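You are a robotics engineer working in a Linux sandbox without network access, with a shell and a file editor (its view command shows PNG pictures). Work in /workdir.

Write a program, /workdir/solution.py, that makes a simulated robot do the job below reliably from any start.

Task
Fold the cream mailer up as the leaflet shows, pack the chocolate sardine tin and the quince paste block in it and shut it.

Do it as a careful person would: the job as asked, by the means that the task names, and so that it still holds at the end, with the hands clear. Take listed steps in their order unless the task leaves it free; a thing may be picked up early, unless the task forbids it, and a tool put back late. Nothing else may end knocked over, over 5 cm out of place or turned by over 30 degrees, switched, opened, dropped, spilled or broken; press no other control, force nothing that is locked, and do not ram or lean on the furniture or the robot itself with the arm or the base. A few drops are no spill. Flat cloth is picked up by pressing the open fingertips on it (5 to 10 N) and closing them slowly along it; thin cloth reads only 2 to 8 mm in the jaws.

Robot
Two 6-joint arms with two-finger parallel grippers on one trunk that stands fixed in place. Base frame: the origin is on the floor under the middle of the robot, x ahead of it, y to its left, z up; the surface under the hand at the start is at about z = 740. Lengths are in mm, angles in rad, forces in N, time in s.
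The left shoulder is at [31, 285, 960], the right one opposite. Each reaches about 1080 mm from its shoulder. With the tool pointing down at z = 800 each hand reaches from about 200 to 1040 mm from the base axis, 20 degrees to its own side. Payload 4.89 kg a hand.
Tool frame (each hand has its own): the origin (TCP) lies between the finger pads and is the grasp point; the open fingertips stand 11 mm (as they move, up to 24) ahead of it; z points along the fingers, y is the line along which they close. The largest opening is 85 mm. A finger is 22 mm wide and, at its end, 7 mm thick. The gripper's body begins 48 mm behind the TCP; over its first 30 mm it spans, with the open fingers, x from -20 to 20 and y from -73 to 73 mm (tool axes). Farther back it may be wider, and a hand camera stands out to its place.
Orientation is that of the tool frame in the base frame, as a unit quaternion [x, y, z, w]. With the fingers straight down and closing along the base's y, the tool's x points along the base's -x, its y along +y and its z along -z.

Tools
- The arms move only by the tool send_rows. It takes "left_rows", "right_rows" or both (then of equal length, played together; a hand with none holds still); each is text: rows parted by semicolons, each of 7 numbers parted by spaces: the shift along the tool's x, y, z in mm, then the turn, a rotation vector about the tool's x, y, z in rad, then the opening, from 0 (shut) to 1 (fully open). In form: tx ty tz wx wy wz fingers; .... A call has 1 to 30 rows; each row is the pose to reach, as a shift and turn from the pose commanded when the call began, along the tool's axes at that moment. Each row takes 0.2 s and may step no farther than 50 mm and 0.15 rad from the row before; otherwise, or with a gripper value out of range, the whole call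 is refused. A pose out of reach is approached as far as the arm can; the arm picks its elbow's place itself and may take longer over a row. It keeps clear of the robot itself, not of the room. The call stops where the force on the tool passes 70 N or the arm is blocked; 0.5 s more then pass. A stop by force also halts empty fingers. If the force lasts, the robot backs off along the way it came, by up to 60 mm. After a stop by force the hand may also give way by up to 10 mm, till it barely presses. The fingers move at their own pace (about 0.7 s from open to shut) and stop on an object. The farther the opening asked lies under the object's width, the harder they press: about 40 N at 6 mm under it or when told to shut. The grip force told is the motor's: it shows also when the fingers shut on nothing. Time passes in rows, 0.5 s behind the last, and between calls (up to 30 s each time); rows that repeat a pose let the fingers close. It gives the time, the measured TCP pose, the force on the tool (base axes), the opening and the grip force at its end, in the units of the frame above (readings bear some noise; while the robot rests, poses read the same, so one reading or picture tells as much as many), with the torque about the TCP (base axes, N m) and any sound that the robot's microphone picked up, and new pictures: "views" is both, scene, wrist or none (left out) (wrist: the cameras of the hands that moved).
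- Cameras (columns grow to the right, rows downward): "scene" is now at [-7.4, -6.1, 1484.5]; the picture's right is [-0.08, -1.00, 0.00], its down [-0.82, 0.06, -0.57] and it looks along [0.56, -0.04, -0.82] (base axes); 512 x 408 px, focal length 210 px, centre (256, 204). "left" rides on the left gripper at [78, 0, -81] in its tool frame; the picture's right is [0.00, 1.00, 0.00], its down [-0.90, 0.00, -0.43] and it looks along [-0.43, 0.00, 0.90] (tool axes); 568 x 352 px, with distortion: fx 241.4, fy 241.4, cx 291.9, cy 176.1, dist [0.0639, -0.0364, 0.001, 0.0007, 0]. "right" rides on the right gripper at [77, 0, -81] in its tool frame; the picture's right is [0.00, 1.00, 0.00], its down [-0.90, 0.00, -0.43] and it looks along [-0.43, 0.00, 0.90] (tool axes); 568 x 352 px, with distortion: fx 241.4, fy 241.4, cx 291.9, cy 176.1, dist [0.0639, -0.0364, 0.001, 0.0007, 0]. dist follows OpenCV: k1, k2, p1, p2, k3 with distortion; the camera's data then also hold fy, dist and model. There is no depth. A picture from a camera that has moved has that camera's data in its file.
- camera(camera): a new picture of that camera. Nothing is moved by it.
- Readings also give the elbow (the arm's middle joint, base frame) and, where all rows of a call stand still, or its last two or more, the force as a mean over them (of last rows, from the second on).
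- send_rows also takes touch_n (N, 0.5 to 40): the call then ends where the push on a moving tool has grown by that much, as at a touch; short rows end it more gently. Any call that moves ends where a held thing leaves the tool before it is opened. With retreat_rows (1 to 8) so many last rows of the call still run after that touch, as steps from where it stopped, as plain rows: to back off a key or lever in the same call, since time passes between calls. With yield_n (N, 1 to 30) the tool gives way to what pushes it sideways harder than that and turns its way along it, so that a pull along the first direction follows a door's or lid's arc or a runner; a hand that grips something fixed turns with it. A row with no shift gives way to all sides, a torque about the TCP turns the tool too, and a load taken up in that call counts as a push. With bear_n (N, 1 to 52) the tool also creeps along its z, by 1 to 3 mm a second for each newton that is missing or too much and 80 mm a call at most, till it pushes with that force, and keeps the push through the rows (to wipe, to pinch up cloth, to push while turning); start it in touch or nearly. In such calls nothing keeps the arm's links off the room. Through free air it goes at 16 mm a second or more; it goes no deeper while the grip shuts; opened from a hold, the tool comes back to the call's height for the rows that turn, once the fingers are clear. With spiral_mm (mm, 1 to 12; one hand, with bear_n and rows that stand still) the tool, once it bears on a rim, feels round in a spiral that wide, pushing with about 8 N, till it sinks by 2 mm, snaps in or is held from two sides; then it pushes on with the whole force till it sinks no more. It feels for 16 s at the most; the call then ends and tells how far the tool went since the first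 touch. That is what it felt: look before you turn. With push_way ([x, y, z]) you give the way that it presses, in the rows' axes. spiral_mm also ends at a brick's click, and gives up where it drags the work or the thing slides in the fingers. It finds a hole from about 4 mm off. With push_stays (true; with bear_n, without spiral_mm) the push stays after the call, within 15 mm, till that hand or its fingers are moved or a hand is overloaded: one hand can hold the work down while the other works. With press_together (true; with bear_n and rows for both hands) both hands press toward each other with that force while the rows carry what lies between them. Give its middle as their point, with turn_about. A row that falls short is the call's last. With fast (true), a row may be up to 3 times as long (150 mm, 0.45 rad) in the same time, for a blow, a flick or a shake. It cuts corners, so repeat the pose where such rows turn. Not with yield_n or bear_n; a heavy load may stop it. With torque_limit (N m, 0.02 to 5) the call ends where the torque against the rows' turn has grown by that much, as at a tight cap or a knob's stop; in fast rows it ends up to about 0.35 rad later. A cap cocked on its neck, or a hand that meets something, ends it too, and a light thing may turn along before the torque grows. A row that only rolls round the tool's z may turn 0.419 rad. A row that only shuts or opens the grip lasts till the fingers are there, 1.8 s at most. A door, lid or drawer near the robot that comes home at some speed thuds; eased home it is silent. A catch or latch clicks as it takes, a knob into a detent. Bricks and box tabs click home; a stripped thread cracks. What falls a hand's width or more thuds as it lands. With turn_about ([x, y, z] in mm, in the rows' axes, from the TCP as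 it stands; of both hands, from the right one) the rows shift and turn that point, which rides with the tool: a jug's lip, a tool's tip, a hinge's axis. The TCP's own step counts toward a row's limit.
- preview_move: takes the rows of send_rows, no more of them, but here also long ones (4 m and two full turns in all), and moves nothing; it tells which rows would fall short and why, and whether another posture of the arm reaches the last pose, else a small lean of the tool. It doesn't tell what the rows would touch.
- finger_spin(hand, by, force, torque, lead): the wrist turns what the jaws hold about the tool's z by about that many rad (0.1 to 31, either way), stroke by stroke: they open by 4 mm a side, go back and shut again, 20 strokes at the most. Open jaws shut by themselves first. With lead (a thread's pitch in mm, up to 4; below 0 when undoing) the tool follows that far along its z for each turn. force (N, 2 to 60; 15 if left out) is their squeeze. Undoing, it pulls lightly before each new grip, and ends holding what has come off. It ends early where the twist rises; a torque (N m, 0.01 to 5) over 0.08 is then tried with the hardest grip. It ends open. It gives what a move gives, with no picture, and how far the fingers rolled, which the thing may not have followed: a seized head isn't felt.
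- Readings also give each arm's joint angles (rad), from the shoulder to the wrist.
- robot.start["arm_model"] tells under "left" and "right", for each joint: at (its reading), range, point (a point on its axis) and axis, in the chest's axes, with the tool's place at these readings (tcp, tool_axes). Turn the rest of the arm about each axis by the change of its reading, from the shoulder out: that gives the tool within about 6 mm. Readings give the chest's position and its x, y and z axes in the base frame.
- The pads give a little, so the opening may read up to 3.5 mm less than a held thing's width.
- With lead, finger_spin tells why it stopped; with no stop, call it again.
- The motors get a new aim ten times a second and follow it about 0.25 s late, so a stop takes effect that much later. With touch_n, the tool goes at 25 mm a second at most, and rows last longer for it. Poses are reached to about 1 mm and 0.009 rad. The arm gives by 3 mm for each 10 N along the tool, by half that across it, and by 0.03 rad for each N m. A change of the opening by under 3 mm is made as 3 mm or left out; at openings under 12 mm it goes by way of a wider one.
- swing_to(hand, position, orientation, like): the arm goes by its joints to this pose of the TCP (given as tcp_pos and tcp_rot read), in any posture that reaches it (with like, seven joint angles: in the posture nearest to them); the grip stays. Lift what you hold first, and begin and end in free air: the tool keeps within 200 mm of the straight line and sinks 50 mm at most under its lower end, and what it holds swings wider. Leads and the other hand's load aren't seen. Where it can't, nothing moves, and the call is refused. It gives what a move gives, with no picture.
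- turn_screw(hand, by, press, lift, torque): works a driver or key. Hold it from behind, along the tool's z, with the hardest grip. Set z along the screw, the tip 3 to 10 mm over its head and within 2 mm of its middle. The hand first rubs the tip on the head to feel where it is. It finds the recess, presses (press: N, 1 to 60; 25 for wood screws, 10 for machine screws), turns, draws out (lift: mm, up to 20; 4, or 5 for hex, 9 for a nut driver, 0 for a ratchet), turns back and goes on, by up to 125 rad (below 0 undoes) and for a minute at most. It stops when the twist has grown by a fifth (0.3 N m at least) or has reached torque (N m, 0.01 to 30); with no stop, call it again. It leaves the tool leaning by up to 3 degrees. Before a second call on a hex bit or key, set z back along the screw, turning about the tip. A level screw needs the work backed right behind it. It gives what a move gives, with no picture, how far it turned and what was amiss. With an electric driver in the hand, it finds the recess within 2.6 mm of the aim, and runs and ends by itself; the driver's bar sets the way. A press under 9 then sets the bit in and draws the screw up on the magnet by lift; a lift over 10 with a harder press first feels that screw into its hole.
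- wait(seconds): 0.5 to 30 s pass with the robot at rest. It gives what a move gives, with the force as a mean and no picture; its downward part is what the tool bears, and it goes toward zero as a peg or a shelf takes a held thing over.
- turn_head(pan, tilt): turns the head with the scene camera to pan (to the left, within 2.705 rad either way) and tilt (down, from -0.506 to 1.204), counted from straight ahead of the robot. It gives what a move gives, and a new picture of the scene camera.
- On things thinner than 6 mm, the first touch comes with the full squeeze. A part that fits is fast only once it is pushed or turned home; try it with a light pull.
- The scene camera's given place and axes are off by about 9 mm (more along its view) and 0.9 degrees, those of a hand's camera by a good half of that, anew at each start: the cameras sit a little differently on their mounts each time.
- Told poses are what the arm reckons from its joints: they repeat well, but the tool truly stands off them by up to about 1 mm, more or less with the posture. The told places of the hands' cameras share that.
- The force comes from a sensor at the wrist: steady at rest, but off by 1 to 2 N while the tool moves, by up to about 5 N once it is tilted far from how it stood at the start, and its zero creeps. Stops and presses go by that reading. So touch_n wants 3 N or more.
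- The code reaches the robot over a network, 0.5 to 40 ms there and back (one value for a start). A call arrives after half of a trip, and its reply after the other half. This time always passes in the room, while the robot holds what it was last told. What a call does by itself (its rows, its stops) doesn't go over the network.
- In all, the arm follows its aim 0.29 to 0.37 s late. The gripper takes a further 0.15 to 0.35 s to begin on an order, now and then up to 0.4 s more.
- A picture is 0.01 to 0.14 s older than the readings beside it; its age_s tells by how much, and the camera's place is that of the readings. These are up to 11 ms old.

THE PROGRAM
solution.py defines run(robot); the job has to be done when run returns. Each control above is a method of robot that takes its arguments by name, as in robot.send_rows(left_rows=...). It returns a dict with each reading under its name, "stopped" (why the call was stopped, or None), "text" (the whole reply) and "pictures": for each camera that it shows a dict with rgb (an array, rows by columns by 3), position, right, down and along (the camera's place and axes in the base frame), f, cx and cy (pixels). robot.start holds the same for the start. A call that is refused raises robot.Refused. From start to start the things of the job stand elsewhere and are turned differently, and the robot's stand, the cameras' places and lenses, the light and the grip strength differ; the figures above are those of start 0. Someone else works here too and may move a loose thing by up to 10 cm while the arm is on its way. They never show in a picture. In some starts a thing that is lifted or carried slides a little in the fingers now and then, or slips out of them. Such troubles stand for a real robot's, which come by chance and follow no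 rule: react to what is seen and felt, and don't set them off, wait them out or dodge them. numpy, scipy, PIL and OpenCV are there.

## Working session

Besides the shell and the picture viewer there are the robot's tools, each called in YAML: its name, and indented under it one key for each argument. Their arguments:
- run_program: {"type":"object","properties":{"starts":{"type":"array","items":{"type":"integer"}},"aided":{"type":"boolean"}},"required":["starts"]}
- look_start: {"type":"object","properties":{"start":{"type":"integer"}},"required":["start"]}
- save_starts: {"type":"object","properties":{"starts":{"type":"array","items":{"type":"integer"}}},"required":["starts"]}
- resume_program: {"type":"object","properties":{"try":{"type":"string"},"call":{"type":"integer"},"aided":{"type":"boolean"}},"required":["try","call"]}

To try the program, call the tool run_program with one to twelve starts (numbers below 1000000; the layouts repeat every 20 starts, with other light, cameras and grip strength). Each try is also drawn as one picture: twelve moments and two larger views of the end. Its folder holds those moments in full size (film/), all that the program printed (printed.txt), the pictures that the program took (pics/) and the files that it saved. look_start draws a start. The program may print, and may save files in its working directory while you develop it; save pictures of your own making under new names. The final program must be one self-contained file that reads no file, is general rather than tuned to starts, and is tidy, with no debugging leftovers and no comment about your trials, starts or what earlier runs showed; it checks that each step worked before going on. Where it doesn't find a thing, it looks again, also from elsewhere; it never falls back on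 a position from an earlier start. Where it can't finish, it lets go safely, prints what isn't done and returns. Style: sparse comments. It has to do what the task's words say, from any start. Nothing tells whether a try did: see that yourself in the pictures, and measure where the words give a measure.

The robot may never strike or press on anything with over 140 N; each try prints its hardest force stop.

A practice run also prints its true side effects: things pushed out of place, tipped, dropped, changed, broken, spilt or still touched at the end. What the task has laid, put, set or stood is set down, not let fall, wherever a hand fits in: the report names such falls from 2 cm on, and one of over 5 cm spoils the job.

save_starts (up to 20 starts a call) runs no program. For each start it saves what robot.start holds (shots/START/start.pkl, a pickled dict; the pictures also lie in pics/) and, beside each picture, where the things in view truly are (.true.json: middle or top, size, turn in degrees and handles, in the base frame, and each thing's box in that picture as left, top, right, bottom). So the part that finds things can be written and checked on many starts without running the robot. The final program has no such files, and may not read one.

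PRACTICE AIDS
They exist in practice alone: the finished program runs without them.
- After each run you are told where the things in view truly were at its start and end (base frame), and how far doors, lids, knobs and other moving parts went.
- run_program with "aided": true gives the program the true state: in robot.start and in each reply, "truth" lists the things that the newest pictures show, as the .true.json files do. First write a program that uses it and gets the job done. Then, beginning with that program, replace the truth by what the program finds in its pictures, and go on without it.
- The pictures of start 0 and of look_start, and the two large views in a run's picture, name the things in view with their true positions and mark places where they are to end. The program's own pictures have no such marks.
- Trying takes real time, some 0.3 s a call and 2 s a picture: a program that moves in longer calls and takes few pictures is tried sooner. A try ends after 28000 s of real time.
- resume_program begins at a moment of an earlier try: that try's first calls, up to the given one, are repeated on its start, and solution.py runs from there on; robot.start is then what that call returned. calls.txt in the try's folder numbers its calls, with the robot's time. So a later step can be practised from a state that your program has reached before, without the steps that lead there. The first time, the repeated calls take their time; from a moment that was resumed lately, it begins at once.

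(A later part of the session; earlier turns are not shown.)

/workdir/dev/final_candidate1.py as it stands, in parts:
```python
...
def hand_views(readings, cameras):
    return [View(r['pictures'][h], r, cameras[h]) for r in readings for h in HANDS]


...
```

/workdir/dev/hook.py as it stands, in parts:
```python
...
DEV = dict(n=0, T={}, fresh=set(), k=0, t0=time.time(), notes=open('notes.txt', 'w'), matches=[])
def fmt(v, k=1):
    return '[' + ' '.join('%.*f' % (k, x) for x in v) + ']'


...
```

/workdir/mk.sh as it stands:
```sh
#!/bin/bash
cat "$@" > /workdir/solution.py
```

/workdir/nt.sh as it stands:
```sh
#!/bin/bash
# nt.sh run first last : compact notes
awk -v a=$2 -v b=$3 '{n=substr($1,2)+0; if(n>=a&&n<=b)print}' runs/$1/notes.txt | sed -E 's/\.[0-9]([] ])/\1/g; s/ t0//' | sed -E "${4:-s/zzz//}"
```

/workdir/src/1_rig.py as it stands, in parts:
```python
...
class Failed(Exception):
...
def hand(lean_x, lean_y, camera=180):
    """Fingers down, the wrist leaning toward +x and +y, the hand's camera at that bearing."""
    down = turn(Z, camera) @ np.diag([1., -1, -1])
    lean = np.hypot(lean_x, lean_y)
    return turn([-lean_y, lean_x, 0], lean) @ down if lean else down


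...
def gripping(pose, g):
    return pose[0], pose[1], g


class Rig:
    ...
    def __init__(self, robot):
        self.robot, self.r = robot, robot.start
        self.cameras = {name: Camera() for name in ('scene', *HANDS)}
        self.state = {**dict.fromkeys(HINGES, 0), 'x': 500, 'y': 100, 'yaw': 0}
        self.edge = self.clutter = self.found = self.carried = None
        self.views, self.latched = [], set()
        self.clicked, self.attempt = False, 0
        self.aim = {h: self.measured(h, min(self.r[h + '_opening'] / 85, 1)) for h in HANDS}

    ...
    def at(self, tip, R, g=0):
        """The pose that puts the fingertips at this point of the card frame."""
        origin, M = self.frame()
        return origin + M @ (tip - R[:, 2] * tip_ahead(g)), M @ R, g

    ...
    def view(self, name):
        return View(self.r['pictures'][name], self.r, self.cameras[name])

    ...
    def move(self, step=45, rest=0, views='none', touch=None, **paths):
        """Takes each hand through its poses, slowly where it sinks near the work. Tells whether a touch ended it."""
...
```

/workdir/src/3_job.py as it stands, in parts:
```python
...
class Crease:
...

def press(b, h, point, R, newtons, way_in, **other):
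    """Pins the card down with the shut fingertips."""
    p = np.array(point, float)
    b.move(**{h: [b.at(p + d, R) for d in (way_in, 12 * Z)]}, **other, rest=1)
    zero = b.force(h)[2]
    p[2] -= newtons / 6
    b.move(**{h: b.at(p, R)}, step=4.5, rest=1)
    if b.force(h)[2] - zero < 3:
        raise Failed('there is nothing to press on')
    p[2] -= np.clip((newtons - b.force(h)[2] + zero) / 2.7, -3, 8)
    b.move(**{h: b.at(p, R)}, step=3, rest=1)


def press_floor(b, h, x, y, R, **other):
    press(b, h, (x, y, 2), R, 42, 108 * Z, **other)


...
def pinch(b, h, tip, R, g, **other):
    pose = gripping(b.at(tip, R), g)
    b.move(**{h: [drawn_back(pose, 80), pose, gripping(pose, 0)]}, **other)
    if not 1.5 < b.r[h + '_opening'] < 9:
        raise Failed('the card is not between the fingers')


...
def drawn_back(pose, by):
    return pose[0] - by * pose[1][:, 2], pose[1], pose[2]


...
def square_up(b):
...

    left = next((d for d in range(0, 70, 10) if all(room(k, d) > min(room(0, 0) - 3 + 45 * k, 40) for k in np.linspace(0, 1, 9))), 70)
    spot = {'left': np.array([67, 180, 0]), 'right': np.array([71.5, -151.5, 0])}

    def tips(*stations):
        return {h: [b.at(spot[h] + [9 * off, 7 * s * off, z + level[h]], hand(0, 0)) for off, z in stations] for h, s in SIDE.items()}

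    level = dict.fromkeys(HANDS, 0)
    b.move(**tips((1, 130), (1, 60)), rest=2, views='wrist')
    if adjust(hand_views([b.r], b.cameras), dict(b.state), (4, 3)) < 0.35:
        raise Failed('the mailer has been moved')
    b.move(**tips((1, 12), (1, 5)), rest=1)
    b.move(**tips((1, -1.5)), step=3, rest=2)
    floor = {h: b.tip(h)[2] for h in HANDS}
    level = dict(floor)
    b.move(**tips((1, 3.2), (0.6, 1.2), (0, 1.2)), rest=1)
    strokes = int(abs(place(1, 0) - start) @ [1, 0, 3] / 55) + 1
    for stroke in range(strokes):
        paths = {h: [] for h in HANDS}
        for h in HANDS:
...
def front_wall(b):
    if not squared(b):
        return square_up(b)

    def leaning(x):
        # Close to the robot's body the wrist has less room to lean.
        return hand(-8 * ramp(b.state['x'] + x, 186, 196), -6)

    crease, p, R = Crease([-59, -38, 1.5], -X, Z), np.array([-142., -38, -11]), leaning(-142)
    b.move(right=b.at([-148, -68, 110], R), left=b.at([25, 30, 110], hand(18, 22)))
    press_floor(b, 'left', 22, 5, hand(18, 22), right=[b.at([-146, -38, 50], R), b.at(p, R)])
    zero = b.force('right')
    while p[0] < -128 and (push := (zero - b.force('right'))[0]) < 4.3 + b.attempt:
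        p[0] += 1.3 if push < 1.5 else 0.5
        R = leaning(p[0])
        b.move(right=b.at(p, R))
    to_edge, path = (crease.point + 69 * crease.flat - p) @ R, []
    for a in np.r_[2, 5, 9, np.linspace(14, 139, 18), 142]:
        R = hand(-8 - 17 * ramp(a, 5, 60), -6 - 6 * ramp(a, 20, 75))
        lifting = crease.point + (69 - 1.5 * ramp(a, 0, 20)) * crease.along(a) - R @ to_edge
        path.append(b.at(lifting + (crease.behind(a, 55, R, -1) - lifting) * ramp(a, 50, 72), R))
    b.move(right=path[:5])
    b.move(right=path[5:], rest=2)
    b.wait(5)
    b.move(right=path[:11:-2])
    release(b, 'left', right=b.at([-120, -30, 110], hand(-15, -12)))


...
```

run_program:
  starts: [229,232]
  aided: true

```text
start 229: the program ran to its end; ended at 171 s after 77 calls; force stops 1, the hardest at 86 N; side effects: none; picture: runs/069_start229/film.png
truly, at the start (base frame, mm): cream mailer middle [478.0, 121.0, 741.0], turned -73.0 degrees; chocolate sardine tin middle [481.0, -267.0, 758.0], turned 157.0 degrees; cream mailer inside top [481.0, 122.0, 743.0], turned -73.0 degrees; quince paste block middle [511.0, -178.0, 758.0], turned 164.0 degrees; cream mailer left lid wing middle [624.0, 278.0, 741.0], turned to 0.0 degrees (shut 90.0, open 0.0); cream mailer tuck flap middle [739.0, 200.0, 741.0], turned to -0.0 degrees (shut 90.0, open 0.0); cream mailer lid middle [655.0, 175.0, 741.0], turned to -0.0 degrees (shut 90.0, open 0.0); leaflet middle [912.0, 179.0, 873.0], turned -88.0 degrees; cream mailer left back ear middle [532.0, 259.0, 741.0], turned to 0.0 degrees (shut 90.0, open 0.0); order board middle [496.0, -223.0, 744.0], turned 161.0 degrees; cream mailer back wall middle [567.0, 148.0, 741.0], turned to -0.0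 degrees (shut 90.0, open 0.0); cream mailer right lid wing middle [687.0, 72.0, 741.0], turned to 0.0 degrees (shut 90.0, open 0.0); cream mailer right inner wall middle [537.0, -74.0, 741.0], turned to 0.0 degrees (shut 90.0, open 0.0); cream mailer left outer wall middle [440.0, 243.0, 741.0], turned to -0.0 degrees (shut 90.0, open 0.0); cream mailer left wall top middle [429.0, 279.0, 741.0], turned to 0.0 degrees (shut 90.0, open 0.0); cream mailer left inner wall middle [418.0, 315.0, 741.0], turned to 0.0 degrees (shut 90.0, open 0.0)
truly, at the end (base frame, mm): cream mailer middle [443.0, 175.0, 741.0], turned -79.0 degrees; chocolate sardine tin middle [481.0, -267.0, 758.0], turned 157.0 degrees; cream mailer inside top [447.0, 176.0, 743.0], turned -79.0 degrees; quince paste block middle [511.0, -178.0, 758.0], turned 164.0 degrees; cream mailer right lid wing middle [563.0, 89.0, 854.0], turned to -0.0 degrees (shut 90.0, open 0.0); cream mailer left lid wing middle [521.0, 300.0, 854.0], turned to 1.3 degrees (shut 90.0, open 0.0); cream mailer tuck flap middle [598.0, 206.0, 921.0], turned to -0.0 degrees (shut 90.0, open 0.0); cream mailer lid middle [542.0, 195.0, 854.0], turned to -37.4 degrees (shut 90.0, open 0.0); cream mailer right front ear middle [397.0, 48.0, 773.0], turned to 1.4 degrees (shut 90.0, open 0.0); cream mailer left front ear middle [351.0, 276.0, 772.0], turned to -1.4 degrees (shut 90.0, open 0.0); cream mailer right back ear middle [541.0, 83.0, 774.0], turned to -41.4 degrees (shut 90.0, open 0.0); cream mailer left back ear middle [499.0, 298.0, 774.0], turned to -41.4 degrees (shut 90.0, open 0.0); cream mailer right outer wall middle [468.0, 50.0, 741.0], turned to -0.0 degrees (shut 90.0, open 0.0); cream mailer left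 outer wall middle [418.0, 301.0, 742.0], turned to 0.0 degrees (shut 90.0, open 0.0); cream mailer right wall top middle [475.0, 13.0, 742.0], turned to 0.8 degrees (shut 90.0, open 0.0); cream mailer left wall top middle [411.0, 338.0, 742.0], turned to 0.2 degrees (shut 90.0, open 0.0)
truly, parts that move: cream mailer left lid wing turns from 90 (shut) to 0 (open) degrees: 0 at the start, 0 to 5.1 on the way, 1.3 at the end; cream mailer tuck flap turns from 90 (shut) to 0 (open) degrees: -0 at the start, -0 to -0 on the way, -0 at the end; cream mailer lid turns from 90 (shut) to 0 (open) degrees: -0 at the start, -70.9 to 43.4 on the way, -37.4 at the end; cream mailer left back ear turns from 90 (shut) to 0 (open) degrees: 0 at the start, -75 to 1.3 on the way, -41.4 at the end; cream mailer back wall turns from 90 (shut) to 0 (open) degrees: -0 at the start, -0 to 160.3 on the way, 86.7 at the end; cream mailer right lid wing turns from 90 (shut) to 0 (open) degrees: 0 at the start, 0 to 0 on the way, -0 at the end; cream mailer right inner wall turns from 90 (shut) to 0 (open) degrees: 0 at the start, 0 to 0 on the way, -0 at the end; cream mailer left outer wall turns from 90 (shut) to 0 (open) degrees: -0 at the start, -0 to 0.5 on the way, 0 at the end
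L1 #3 11s survey [477 121 17] edge 334/0.0 m[0.75]  err[-0.1 0.1 -0.1]
#4 failed: the mailer has been moved
L2 #12 31s lay-card-at m[0.75 0.76]  err[-0.0 -0.1 -0.1]
L3 #22 54s lay-card-at m[0.75 0.75]  err[0.0 -0.2 0.0]
L4 #29 70s lay-card-at m[0.75]  err[-0.1 -0.2 -0.0]
#46 failed: stopped in row 18 (left hand): the force on the tool passed its limit at 86 N (the readings are from after the
L5 #54 111s fold-front-wall m[0.76 0.75] front=71 err[0.5 -0.4 0.1]
real 235

start 232: the program ran to its end; ended at 162 s after 72 calls; force stops 1, the hardest at 106 N; side effects: none; picture: runs/069_start232/film.png
truly, at the start (base frame, mm): cream mailer middle [451.0, 231.0, 741.0], turned -126.0 degrees; chocolate sardine tin middle [509.0, -100.0, 758.0], turned -54.0 degrees; cream mailer inside top [455.0, 229.0, 743.0], turned -126.0 degrees; quince paste block middle [437.0, -161.0, 758.0], turned -47.0 degrees; cream mailer tuck flap middle [671.0, 69.0, 741.0], turned to -0.0 degrees (shut 90.0, open 0.0); cream mailer right lid wing middle [537.0, 34.0, 741.0], turned to 0.0 degrees (shut 90.0, open 0.0); order board middle [473.0, -131.0, 744.0], turned -50.0 degrees; cream mailer left outer wall middle [528.0, 334.0, 741.0], turned to -0.0 degrees (shut 90.0, open 0.0); cream mailer lid middle [601.0, 121.0, 741.0], turned to -0.0 degrees (shut 90.0, open 0.0); cream mailer left wall top middle [550.0, 365.0, 741.0], turned to 0.0 degrees (shut 90.0, open 0.0); cream mailer left front ear middle [447.0, 380.0, 741.0], turned to -0.0 degrees (shut 90.0, open 0.0); cream mailer left inner wall middle [572.0, 395.0, 741.0], turned to 0.0 degrees (shut 90.0, open 0.0); cream mailer left back ear middle [595.0, 270.0, 741.0], turned to 0.0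 degrees (shut 90.0, open 0.0); cream mailer front wall middle [377.0, 287.0, 741.0], turned to 0.0 degrees (shut 90.0, open 0.0); cream mailer right back ear middle [456.0, 83.0, 741.0], turned to 0.0 degrees (shut 90.0, open 0.0); cream mailer back wall middle [527.0, 176.0, 741.0], turned to -0.0 degrees (shut 90.0, open 0.0)
truly, at the end (base frame, mm): cream mailer middle [412.0, 238.0, 741.0], turned -84.0 degrees; chocolate sardine tin middle [509.0, -100.0, 758.0], turned -54.0 degrees; cream mailer inside top [416.0, 238.0, 743.0], turned -84.0 degrees; quince paste block middle [437.0, -161.0, 758.0], turned -47.0 degrees; cream mailer left lid wing middle [501.0, 356.0, 854.0], turned to 1.3 degrees (shut 90.0, open 0.0); cream mailer right lid wing middle [525.0, 142.0, 854.0], turned to -0.0 degrees (shut 90.0, open 0.0); cream mailer tuck flap middle [571.0, 255.0, 920.0], turned to -0.0 degrees (shut 90.0, open 0.0); cream mailer lid middle [513.0, 249.0, 854.0], turned to -37.2 degrees (shut 90.0, open 0.0); cream mailer right front ear middle [357.0, 114.0, 773.0], turned to 1.4 degrees (shut 90.0, open 0.0); cream mailer left front ear middle [331.0, 346.0, 773.0], turned to -1.3 degrees (shut 90.0, open 0.0); cream mailer right back ear middle [502.0, 137.0, 773.0], turned to -40.4 degrees (shut 90.0, open 0.0); cream mailer left back ear middle [478.0, 355.0, 773.0], turned to -40.4 degrees (shut 90.0, open 0.0); cream mailer right outer wall middle [426.0, 110.0, 742.0], turned to 0.0 degrees (shut 90.0, open 0.0); cream mailer left outer wall middle [398.0, 365.0, 742.0], turned to 0.0 degrees (shut 90.0, open 0.0); cream mailer right wall top middle [431.0, 73.0, 742.0], turned to 0.9 degrees (shut 90.0, open 0.0); cream mailer left wall top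 middle [394.0, 402.0, 742.0], turned to 0.3 degrees (shut 90.0, open 0.0)
truly, parts that move: cream mailer tuck flap turns from 90 (shut) to 0 (open) degrees: -0 at the start, -0 to -0 on the way, -0 at the end; cream mailer right lid wing turns from 90 (shut) to 0 (open) degrees: 0 at the start, 0 to 0 on the way, -0 at the end; cream mailer left outer wall turns from 90 (shut) to 0 (open) degrees: -0 at the start, -0 to 0.2 on the way, 0 at the end; cream mailer lid turns from 90 (shut) to 0 (open) degrees: -0 at the start, -70.1 to 44.1 on the way, -37.2 at the end; cream mailer left wall top turns from 90 (shut) to 0 (open) degrees: 0 at the start, 0 to 0.3 on the way, 0.3 at the end; cream mailer left front ear turns from 90 (shut) to 0 (open) degrees: -0 at the start, -1.3 to -0 on the way, -1.3 at the end; cream mailer left inner wall turns from 90 (shut) to 0 (open) degrees: 0 at the start, 0 to 0 on the way, 0 at the end; cream mailer left back ear turns from 90 (shut) to 0 (open) degrees: 0 at the start, -73.6 to 1.3 on the way, -40.4 at the end
L1 #3 11s survey [452 231 -37] edge 283/-0.5 m[0.75]  err[0.4 -0.1 -0.2]
#4 failed: the mailer has been moved
L2 #12 32s lay-card-at m[0.73 0.75]  err[0.3 0.2 -0.1]
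L3 #22 55s lay-card-at m[0.76]  err[0.4 -0.5 -0.0]
#34 failed: stopped in row 18 (left hand): the force on the tool passed its limit at 106 N (the readings are from after th
L4 #42 93s fold-front-wall m[0.76 0.75] front=73 err[0.3 -0.3 -0.1]
real 234
```

```bash
cd /workdir; cp -r src /tmp/src_before_guard; python3 - <<'E'
s=open('src/3_job.py').read()
s=s.replace('''def press(b, h, point, R, newtons, way_in, **other):
    """Pins the card down with the shut fingertips."""
    p = np.array(point, float)
    b.move(**{h: [b.at(p + d, R) for d in (way_in, 12 * Z)]}, **other, rest=1)
''','''def approach(b, **paths):
    """Brings the hands near. Before a step's first touch, sees that the card has not been moved meanwhile."""
    wary, b.wary = b.wary, False
    b.move(**paths, **(dict(rest=2, views='wrist') if wary else {}))
    if wary and adjust([b.view(h) for h in paths], dict(b.state), (4, 3)) < 0.35:
        raise Failed('the mailer has been moved')


def press(b, h, point, R, newtons, way_in, **other):
    """Pins the card down with the shut fingertips."""
    p = np.array(point, float)
    approach(b, **{h: b.at(p + way_in, R)}, **other)
    b.move(**{h: b.at(p + 12 * Z, R)}, rest=1)
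''')
s=s.replace('''    b.move(**{h: [drawn_back(pose, 80), pose, gripping(pose, 0)]}, **other)
''','''    approach(b, **{h: drawn_back(pose, 80)}, **other)
    b.move(**{h: [pose, gripping(pose, 0)]})
''')
s=s.replace('''    b.move(**tips((1, 130), (1, 60)), rest=2, views='wrist')
    if adjust(hand_views([b.r], b.cameras), dict(b.state), (4, 3)) < 0.35:
        raise Failed('the mailer has been moved')
''','''    approach(b, **tips((1, 130), (1, 60)))
''')
s=s.replace('''    b.move(right=b.at([-148, -68, 110], R), left=b.at([25, 30, 110], hand(18, 22)))
    press_floor(b, 'left', 22, 5, hand(18, 22), right=[b.at([-146, -38, 50], R), b.at(p, R)])
''','''    approach(b, right=b.at([-148, -68, 110], R), left=b.at([25, 30, 110], hand(18, 22)))
    press_floor(b, 'left', 22, 5, hand(18, 22), right=[b.at([-146, -38, 50], R), b.at(p, R)])
''')
s=s.replace('''        try:
            act()
''','''        b.wary = b.attempt < 2
        try:
            act()
''')
open('src/3_job.py','w').write(s)
s=open('src/1_rig.py').read()
s=s.replace("self.clicked, self.attempt = False, 0","self.clicked, self.wary, self.attempt = False, False, 0")
open('src/1_rig.py','w').write(s)
E
grep -n "press_floor\|press_left_wall\|take_front\|take_tuck\| press(" src/3_job.py | cut -c1-170
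cat > dev/guard.py <<'E'

_adjust = adjust


def adjust(views, state, reaches, loose=()):
    if sys._getframe(1).f_code.co_name == 'approach':
        m = [_adjust(views, {**state, 'x': state['x'] + dx, 'y': state['y'] + dy}, reaches) for dx, dy in ((0, 0), (8, 8), (20, 0), (0, 20), (-30, 40), (0, -70), (69, 0))]
        print('G', DEV.get('step'), len(views), fmt(m, 2))
    return _adjust(views, state, reaches, loose)
E
```

```text
99:def press(b, h, point, R, newtons, way_in, **other):
113:def press_floor(b, h, x, y, R, **other):
114:    press(b, h, (x, y, 2), R, 42, 108 * Z, **other)
117:def press_left_wall(b):
118:    press(b, 'left', (-5, 97.5, 70.5), hand(0, 25, 90), 30, [0, 60, 70])
150:def take_front(b, wall, **other):
236:    press_floor(b, 'left', 22, 5, hand(18, 22), right=[b.at([-146, -38, 50], R), b.at(p, R)])
301:    press_floor(b, 'right', -15, 20, hand(-22, -13), left=[b.at(tip, at_wing(-2)) for tip in ([190, 170, 190], [248, 106, 30])])
360:        press_floor(b, 'left', 0, 35, hand(5, 22), right=aside(b, h, 120))
362:        take_front(b, 88, left=aside(b, h))
376:    take_front(b, 90, left=b.at([70, 210, 400], hand(0, 10, 140)))
452:    press(b, h, (0, y, 72), R, 25, 20 * Z)
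460:        press_left_wall(b)
464:        take_front(b, 87.5, left=aside(b, h))
571:    press_left_wall(b)
572:    press(b, 'right', top - Z, R, 14, 15 * Z)
603:def take_tuck(b, h, **other):
617:    take_tuck(b, holder, **{h: aside(b, h)})
625:    take_tuck(b, 'right')
626:    press_left_wall(b)
681:    press_left_wall(b)
```

```bash
cd /workdir && ./mk.sh src/*.py dev/hook.py dev/guard.py
```

```text
(no output)
```

run_program:
  starts: [1002,1010]

```text
start 1002: the program ran to its end; ended at 590 s after 241 calls; force stops 0; side effects: none; picture: runs/070_start1002/film.png
truly, at the start (base frame, mm): cream mailer middle [450.0, 80.0, 741.0], turned -64.0 degrees; chocolate sardine tin middle [536.0, -350.0, 758.0], turned -93.0 degrees; cream mailer inside top [453.0, 82.0, 743.0], turned -64.0 degrees; quince paste block middle [442.0, -352.0, 758.0], turned -86.0 degrees; cream mailer back wall middle [534.0, 122.0, 741.0], turned to -0.0 degrees (shut 90.0, open 0.0); cream mailer lid middle [616.0, 162.0, 741.0], turned to -0.0 degrees (shut 90.0, open 0.0); order board middle [489.0, -351.0, 744.0], turned -89.0 degrees; cream mailer right lid wing middle [664.0, 65.0, 741.0], turned to 0.0 degrees (shut 90.0, open 0.0); cream mailer right back ear middle [584.0, 16.0, 741.0], turned to 0.0 degrees (shut 90.0, open 0.0); cream mailer left lid wing middle [569.0, 259.0, 741.0], turned to 0.0 degrees (shut 90.0, open 0.0); cream mailer left back ear middle [481.0, 225.0, 741.0], turned to 0.0 degrees (shut 90.0, open 0.0); cream mailer tuck flap middle [695.0, 201.0, 741.0], turned to -0.0 degrees (shut 90.0, open 0.0); leaflet middle [855.0, 74.0, 873.0], turned -90.0 degrees; cream mailer right outer wall middle [506.0, -35.0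, 741.0], turned to -0.0 degrees (shut 90.0, open 0.0); cream mailer left outer wall middle [393.0, 195.0, 741.0], turned to -0.0 degrees (shut 90.0, open 0.0); cream mailer right inner wall middle [539.0, -102.0, 741.0], turned to 0.0 degrees (shut 90.0, open 0.0)
truly, at the end (base frame, mm): cream mailer right wall top middle [387.0, -4.0, 810.0], turned to 93.7 degrees (shut 90.0, open 0.0); cream mailer left wall top middle [379.0, 176.0, 810.0], turned to 93.7 degrees (shut 90.0, open 0.0); cream mailer right lid wing middle [388.0, 6.0, 783.0], turned to 93.7 degrees (shut 90.0, open 0.0); cream mailer left lid wing middle [381.0, 166.0, 783.0], turned to 93.3 degrees (shut 90.0, open 0.0); cream mailer right outer wall middle [387.0, -8.0, 776.0], turned to 89.6 degrees (shut 90.0, open 0.0); cream mailer right inner wall middle [387.0, 0.0, 776.0], turned to 85.7 degrees (shut 90.0, open 0.0); cream mailer lid middle [383.0, 86.0, 808.0], turned to 91.2 degrees (shut 90.0, open 0.0); cream mailer left outer wall middle [379.0, 179.0, 776.0], turned to 89.6 degrees (shut 90.0, open 0.0); cream mailer left inner wall middle [379.0, 172.0, 776.0], turned to 85.7 degrees (shut 90.0, open 0.0); cream mailer front wall middle [324.0, 83.0, 776.0], turned to 89.3 degrees (shut 90.0, open 0.0); cream mailer tuck flap middle [327.0, 83.0, 775.0], turned to 88.4 degrees (shut 90.0, open 0.0); cream mailer back wall middle [441.0, 89.0, 776.0], turned to 91.1 degrees (shut 90.0, open 0.0); order board middle [489.0, -351.0, 744.0], turned -89.0 degrees
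truly, parts that move: cream mailer back wall turns from 90 (shut) to 0 (open) degrees: -0 at the start, -0 to 159.5 on the way, 91.1 at the end; cream mailer lid turns from 90 (shut) to 0 (open) degrees: -0 at the start, -69.3 to 91.2 on the way, 91.2 at the end; cream mailer right lid wing turns from 90 (shut) to 0 (open) degrees: 0 at the start, 0 to 161 on the way, 93.7 at the end; cream mailer right back ear turns from 90 (shut) to 0 (open) degrees: 0 at the start, -72.6 to 158.4 on the way, 89.5 at the end; cream mailer left lid wing turns from 90 (shut) to 0 (open) degrees: 0 at the start, 0 to 160.3 on the way, 93.3 at the end; cream mailer left back ear turns from 90 (shut) to 0 (open) degrees: 0 at the start, -72.6 to 152.7 on the way, 89.5 at the end; cream mailer tuck flap turns from 90 (shut) to 0 (open) degrees: -0 at the start, -0.6 to 114.1 on the way, 88.4 at the end; cream mailer right outer wall turns from 90 (shut) to 0 (open) degrees: -0 at the start, -0 to 90.4 on the way, 89.6 at the end
L1 #3 11s survey [450 82 26] edge 285/0.0 m[0.75] 
G lay-card-at 2 [0.63 0.13 0.07 0.10 0.06 0.09 0.04]
G fold-front-wall 2 [0.70 0.38 0.17 0.32 0.12 0.20 0.17]
G fold-back-wall 2 [0.57 0.26 0.19 0.31 0.06 0.14 0.09]
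G fold-right-ears 2 [0.66 0.22 0.19 0.43 0.11 0.24 0.12]
G fold-left-ears 2 [0.70 0.23 0.19 0.37 0.14 0.31 0.14]
G set-walls-upright 2 [0.68 0.48 0.20 0.33 0.15 0.23 0.14]
G roll-left-wall 2 [0.66 0.26 0.22 0.37 0.17 0.25 0.20]
G roll-right-wall 1 [0.53 0.25 0.28 0.22 0.15 0.19 0.17]
G fold-right-wing 2 [0.53 0.30 0.26 0.43 0.19 0.26 0.17]
G fold-left-wing 2 [0.55 0.22 0.32 0.31 0.20 0.36 0.20]
G fold-tuck 1 [0.63 0.22 0.28 0.29 0.17 0.29 0.18]
G shut-lid 1 [0.56 0.43 0.31 0.20 0.13 0.21 0.13]
real 1149

start 1010: the program ran to its end; ended at 632 s after 263 calls; force stops 1, the hardest at 70 N; side effects: none; picture: runs/070_start1010/film.png
truly, at the start (base frame, mm): cream mailer middle [426.0, 219.0, 741.0], turned -70.0 degrees; chocolate sardine tin middle [570.0, -73.0, 758.0], turned 35.0 degrees; cream mailer inside top [430.0, 220.0, 743.0], turned -70.0 degrees; quince paste block middle [630.0, -145.0, 758.0], turned 42.0 degrees; order board middle [600.0, -109.0, 744.0], turned 39.0 degrees; cream mailer left lid wing middle [565.0, 383.0, 741.0], turned to 0.0 degrees (shut 90.0, open 0.0); cream mailer tuck flap middle [684.0, 311.0, 741.0], turned to -0.0 degrees (shut 90.0, open 0.0); cream mailer lid middle [601.0, 281.0, 741.0], turned to -0.0 degrees (shut 90.0, open 0.0); leaflet middle [865.0, 282.0, 873.0], turned -90.0 degrees; cream mailer right inner wall middle [494.0, 28.0, 741.0], turned to 0.0 degrees (shut 90.0, open 0.0); cream mailer left back ear middle [474.0, 360.0, 741.0], turned to 0.0 degrees (shut 90.0, open 0.0); cream mailer back wall middle [515.0, 250.0, 741.0], turned to -0.0 degrees (shut 90.0, open 0.0); cream mailer right wall top middle [482.0, 63.0, 741.0], turned to 0.0 degrees (shut 90.0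, open 0.0); cream mailer right lid wing middle [637.0, 180.0, 741.0], turned to 0.0 degrees (shut 90.0, open 0.0); cream mailer right outer wall middle [469.0, 98.0, 741.0], turned to -0.0 degrees (shut 90.0, open 0.0); cream mailer right back ear middle [552.0, 140.0, 741.0], turned to 0.0 degrees (shut 90.0, open 0.0)
truly, at the end (base frame, mm): cream mailer right wall top middle [392.0, 149.0, 810.0], turned to 92.4 degrees (shut 90.0, open 0.0); cream mailer left wall top middle [373.0, 328.0, 810.0], turned to 93.9 degrees (shut 90.0, open 0.0); cream mailer right lid wing middle [392.0, 158.0, 782.0], turned to 92.6 degrees (shut 90.0, open 0.0); cream mailer left lid wing middle [376.0, 319.0, 783.0], turned to 92.6 degrees (shut 90.0, open 0.0); cream mailer right outer wall middle [392.0, 145.0, 776.0], turned to 89.6 degrees (shut 90.0, open 0.0); cream mailer left outer wall middle [373.0, 332.0, 776.0], turned to 89.6 degrees (shut 90.0, open 0.0); cream mailer right inner wall middle [391.0, 153.0, 776.0], turned to 87.0 degrees (shut 90.0, open 0.0); cream mailer lid middle [383.0, 239.0, 808.0], turned to 91.2 degrees (shut 90.0, open 0.0); cream mailer left inner wall middle [374.0, 324.0, 776.0], turned to 85.5 degrees (shut 90.0, open 0.0); cream mailer front wall middle [324.0, 232.0, 776.0], turned to 89.3 degrees (shut 90.0, open 0.0); cream mailer tuck flap middle [327.0, 233.0, 775.0], turned to 88.4 degrees (shut 90.0, open 0.0); cream mailer back wall middle [441.0, 244.0, 776.0], turned to 91.1 degrees (shut 90.0, open 0.0); order board middle [600.0, -109.0, 744.0], turned 39.0 degrees
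truly, parts that move: cream mailer left lid wing turns from 90 (shut) to 0 (open) degrees: 0 at the start, 0 to 159.2 on the way, 92.6 at the end; cream mailer tuck flap turns from 90 (shut) to 0 (open) degrees: -0 at the start, -0.7 to 114.1 on the way, 88.4 at the end; cream mailer lid turns from 90 (shut) to 0 (open) degrees: -0 at the start, -69.6 to 91.2 on the way, 91.2 at the end; cream mailer right inner wall turns from 90 (shut) to 0 (open) degrees: 0 at the start, 0 to 110.6 on the way, 87 at the end; cream mailer left back ear turns from 90 (shut) to 0 (open) degrees: 0 at the start, -72.6 to 152.6 on the way, 89.5 at the end; cream mailer back wall turns from 90 (shut) to 0 (open) degrees: -0 at the start, -0 to 159.5 on the way, 91.1 at the end; cream mailer right wall top turns from 90 (shut) to 0 (open) degrees: 0 at the start, 0 to 99.3 on the way, 92.4 at the end; cream mailer right lid wing turns from 90 (shut) to 0 (open) degrees: 0 at the start, 0 to 159.3 on the way, 92.6 at the end
L1 #3 11s survey [426 219 20] edge 285/0.0 m[0.73] 
G lay-card-at 2 [0.58 0.17 0.11 0.17 0.12 0.08 0.08]
G fold-front-wall 2 [0.69 0.28 0.19 0.33 0.12 0.22 0.18]
G fold-back-wall 2 [0.63 0.16 0.19 0.26 0.09 0.14 0.08]
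G fold-right-ears 2 [0.68 0.23 0.17 0.38 0.12 0.21 0.12]
G fold-left-ears 2 [0.68 0.32 0.19 0.32 0.16 0.32 0.10]
G set-walls-upright 2 [0.68 0.45 0.21 0.29 0.17 0.22 0.16]
G roll-left-wall 2 [0.68 0.26 0.23 0.37 0.18 0.16 0.20]
G roll-right-wall 1 [0.58 0.29 0.29 0.29 0.20 0.20 0.13]
#147 failed: stopped in row 16 (left hand): the force on the tool passed its limit at 70 N (the readings are from after the
G roll-right-wall 1 [0.60 0.30 0.28 0.26 0.19 0.21 0.13]
L10 #184 433s roll-right-wall m[0.67] 
G fold-right-wing 2 [0.57 0.26 0.28 0.48 0.22 0.26 0.23]
G fold-left-wing 2 [0.60 0.26 0.27 0.37 0.24 0.30 0.23]
G fold-tuck 1 [0.59 0.23 0.25 0.35 0.23 0.31 0.20]
G shut-lid 1 [0.61 0.43 0.32 0.27 0.19 0.28 0.19]
real 1278
```

```bash
cd /workdir; ./nt.sh 070_start1010 130 184 | cut -c1-130; grep -n "" solution.py | sed -n '/def roll_over/,/def press_home/p' | cut -c1-110 | tail -24
```

```text
#130 331s roll_over:974 L[0 95 19] w21 F[-4 3 18] | heard: click, click
#131 332s roll_over:977 L[0 96 18] w38 F[-1 -1 1]
#132 334s roll_over:978 L[-0 96 100] w38 F[-1 -1 1]
#133 335s press_home:983 L[0 86 105] w0 F[-0 -0 0]
#134 336s approach:626 L[0 86 91] w0 F[0 -0 1]
#135 337s press:635 L[-0 86 83] w0 F[0 -1 1]
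#136 339s press:638 L[0 86 71] w0 F[-2 -1 12]
#137 340s press:642 L[0 85 70] w0 F[-4 -3 22]
#138 341s press_home:985 L[-0 86 115] w0 F[-0 -0 0]
#139 343s unpinch:669 R[-58 -25 36] w34 F[1 -0 -1]
#140 344s unpinch:670 R[-58 -54 110] w34 F[1 0 -1]
#141 347s look:583 L[-10 139 299] w85 F[-0 -1 -0] R[-9 -140 299] w85 F[1 -0 -1]
#142 354s side_wall:991 R[30 -219 189] w0 F[1 1 -1]
#143 356s approach:626 L[-5 157 140] w0 F[1 -0 -1]
#144 358s press:635 L[-5 97 82] w0 F[1 -0 -0]
#145 359s press:638 L[-5 97 69] w0 F[-2 -1 14]
#146 360s press:642 L[-4 98 68] w0 F[-6 -0 29]
#147 365s roll_over:958 R[1 -230 14] w0 F[1 -0 -2] | stopped in row 16 (left hand): the force on the tool passed its limit at 70 N
#148 365s let_go:703 L[-3 102 70] w0 F[0 0 5]
#149 367s let_go:703 L[-4 124 146] w0 F[1 -1 -1]
#150 368s let_go:703 L[-3 124 207] w0 F[1 -1 -1]
#151 369s let_go:703 R[1 -230 14] w0 F[1 0 -2]
#152 370s let_go:703 R[0 -265 86] w0 F[2 -0 -2]
#153 372s let_go:703 R[1 -265 211] w0 F[2 -0 -2]
#154 376s look:583 L[-10 139 299] w85 F[0 -1 0] R[-10 -138 299] w85 F[1 -0 -0]
#155 383s side_wall:991 R[30 -219 189] w0 F[1 1 -0]
#156 385s approach:626 L[-5 156 139] w0 F[1 -0 -1]
#157 386s press:635 L[-4 97 81] w0 F[1 0 -0]
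#158 388s press:638 L[-4 97 69] w0 F[-3 -1 15]
#159 389s press:642 L[-3 98 68] w0 F[-5 -0 32]
#160 393s roll_over:958 R[-0 -222 12] w0 F[2 -1 -2]
#161 397s roll_over:960 R[-0 -123 78] w62 F[2 -1 -1]
#162 400s roll_over:962 R[-0 -68 64] w64 F[1 -2 2]
#163 403s roll_over:969 R[-1 -70 32] w48 F[0 0 2]
#164 405s roll_over:970 R[-0 -79 24] w49 F[-0 1 2]
#165 406s roll_over:972 R[-0 -81 21] w43 F[0 2 1]
#166 408s roll_over:972 R[-0 -83 20] w38 F[0 1 1]
#167 409s roll_over:972 R[-0 -85 20] w36 F[1 1 2]
#168 410s roll_over:972 R[-0 -86 20] w32 F[1 4 3]
#169 412s roll_over:972 R[0 -87 20] w29 F[1 4 5]
#170 413s roll_over:972 R[-0 -89 20] w25 F[1 4 9]
#171 415s roll_over:972 R[-0 -90 21] w22 F[0 7 11]
#172 417s roll_over:974 R[0 -92 20] w16 F[-0 1 12]
#173 418s roll_over:974 R[0 -93 20] w18 F[-1 -1 13]
#174 419s roll_over:974 R[0 -93 20] w21 F[-2 -3 16] | heard: click, click
#175 420s roll_over:977 R[-0 -96 18] w38 F[0 0 1]
#176 421s roll_over:978 R[-0 -95 99] w38 F[1 0 0]
#177 423s press_home:983 R[-0 -85 105] w0 F[0 0 0]
#178 424s approach:626 R[-0 -86 91] w0 F[1 -0 1]
#179 425s press:635 R[-0 -86 83] w0 F[1 0 1]
#180 426s press:638 R[-0 -85 72] w0 F[-3 -0 14]
#181 428s press:642 R[-0 -85 71] w0 F[-2 -0 19]
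#182 429s press_home:985 R[-0 -85 114] w0 F[1 -0 -0]
#183 430s release:656 L[-4 128 178] w0 F[1 -1 -1]
#184 433s look:583 L[-10 138 299] w85 F[0 -1 -0] R[-10 -139 298] w85 F[1 0 -0]
958:        go(pose(255, 100, 30), pose(250, 14, 34), pose(235, 13, 36), pose(222, 13, 40))
959:        lift = [pose(*arc(1.5, 124, a, 7), 40) for a in (11, 16, 24, 33, 42, 51, 60)]
960:        go(*lift, *(pose(*arc(1.5, 122 - 27 * k, 60 + 32 * k, 8), 40 - 6 * k, 62 * k) for k in np.linspace
961:        # Pushed slowly and from close by, the first of the two creases takes all of the bend.
962:        go(*(pose(*arc(70.5, 25 + 30 * ramp(k, 0.4, 1), 90 + 90 * k, 8 - 6.5 * ramp(k, 0.2, 0.8)), 34 - 19
963:    else:
964:        path = [pose(*arc(1.5, 54, a, 1.5), 45, 62, -1) for a in np.linspace(np.clip(b.state[h + ' outer']
965:        go(drawn_back(path[0], 90), *path)
966:        go(pose(94.5, 68, 55, 35, -1), pose(87.5, 80, 55, 12), rest=2)
967:        go(pose(87.5, 74, 55, 12), pose(86.5, 58.5, 55, 12), step=3, rest=20)
968:        go(pose(87, 80, 55, 12), pose(94.5, 65, 45, 62, -1), pose(94.5, 55, 15, 62, -1), step=12)
969:    go(pose(38, 62, 13, 59), pose(40, 52, 10, 56), pose(42, 42, 6, 53), pose(46, 33, 2, 49), step=6)
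970:    go(astride(44, 26, 5), astride(39, 20, 12))
971:    for gap, z in ((34, 17.5), (30, 17), (26, 17), (22, 17), (18.5, 16.5), (15, 15.5), (12, 14.5)):
972:        go(astride(gap, z, 12))
973:    for lean, z, rest in ((12, 14, 3), (15, 12.5, 1), (18, 10.5, 1), (21, 8.5, 1)):
974:        go(gripping(astride(9.5, z, lean), 0), rest=rest)
975:        if b.clicked:
976:            break
977:    go(astride(9.5, z + 3, lean, 14), rest=2)
978:    go(astride(9.5, 95, lean, 14))
979:
980:
981:def press_home(b, h):
```

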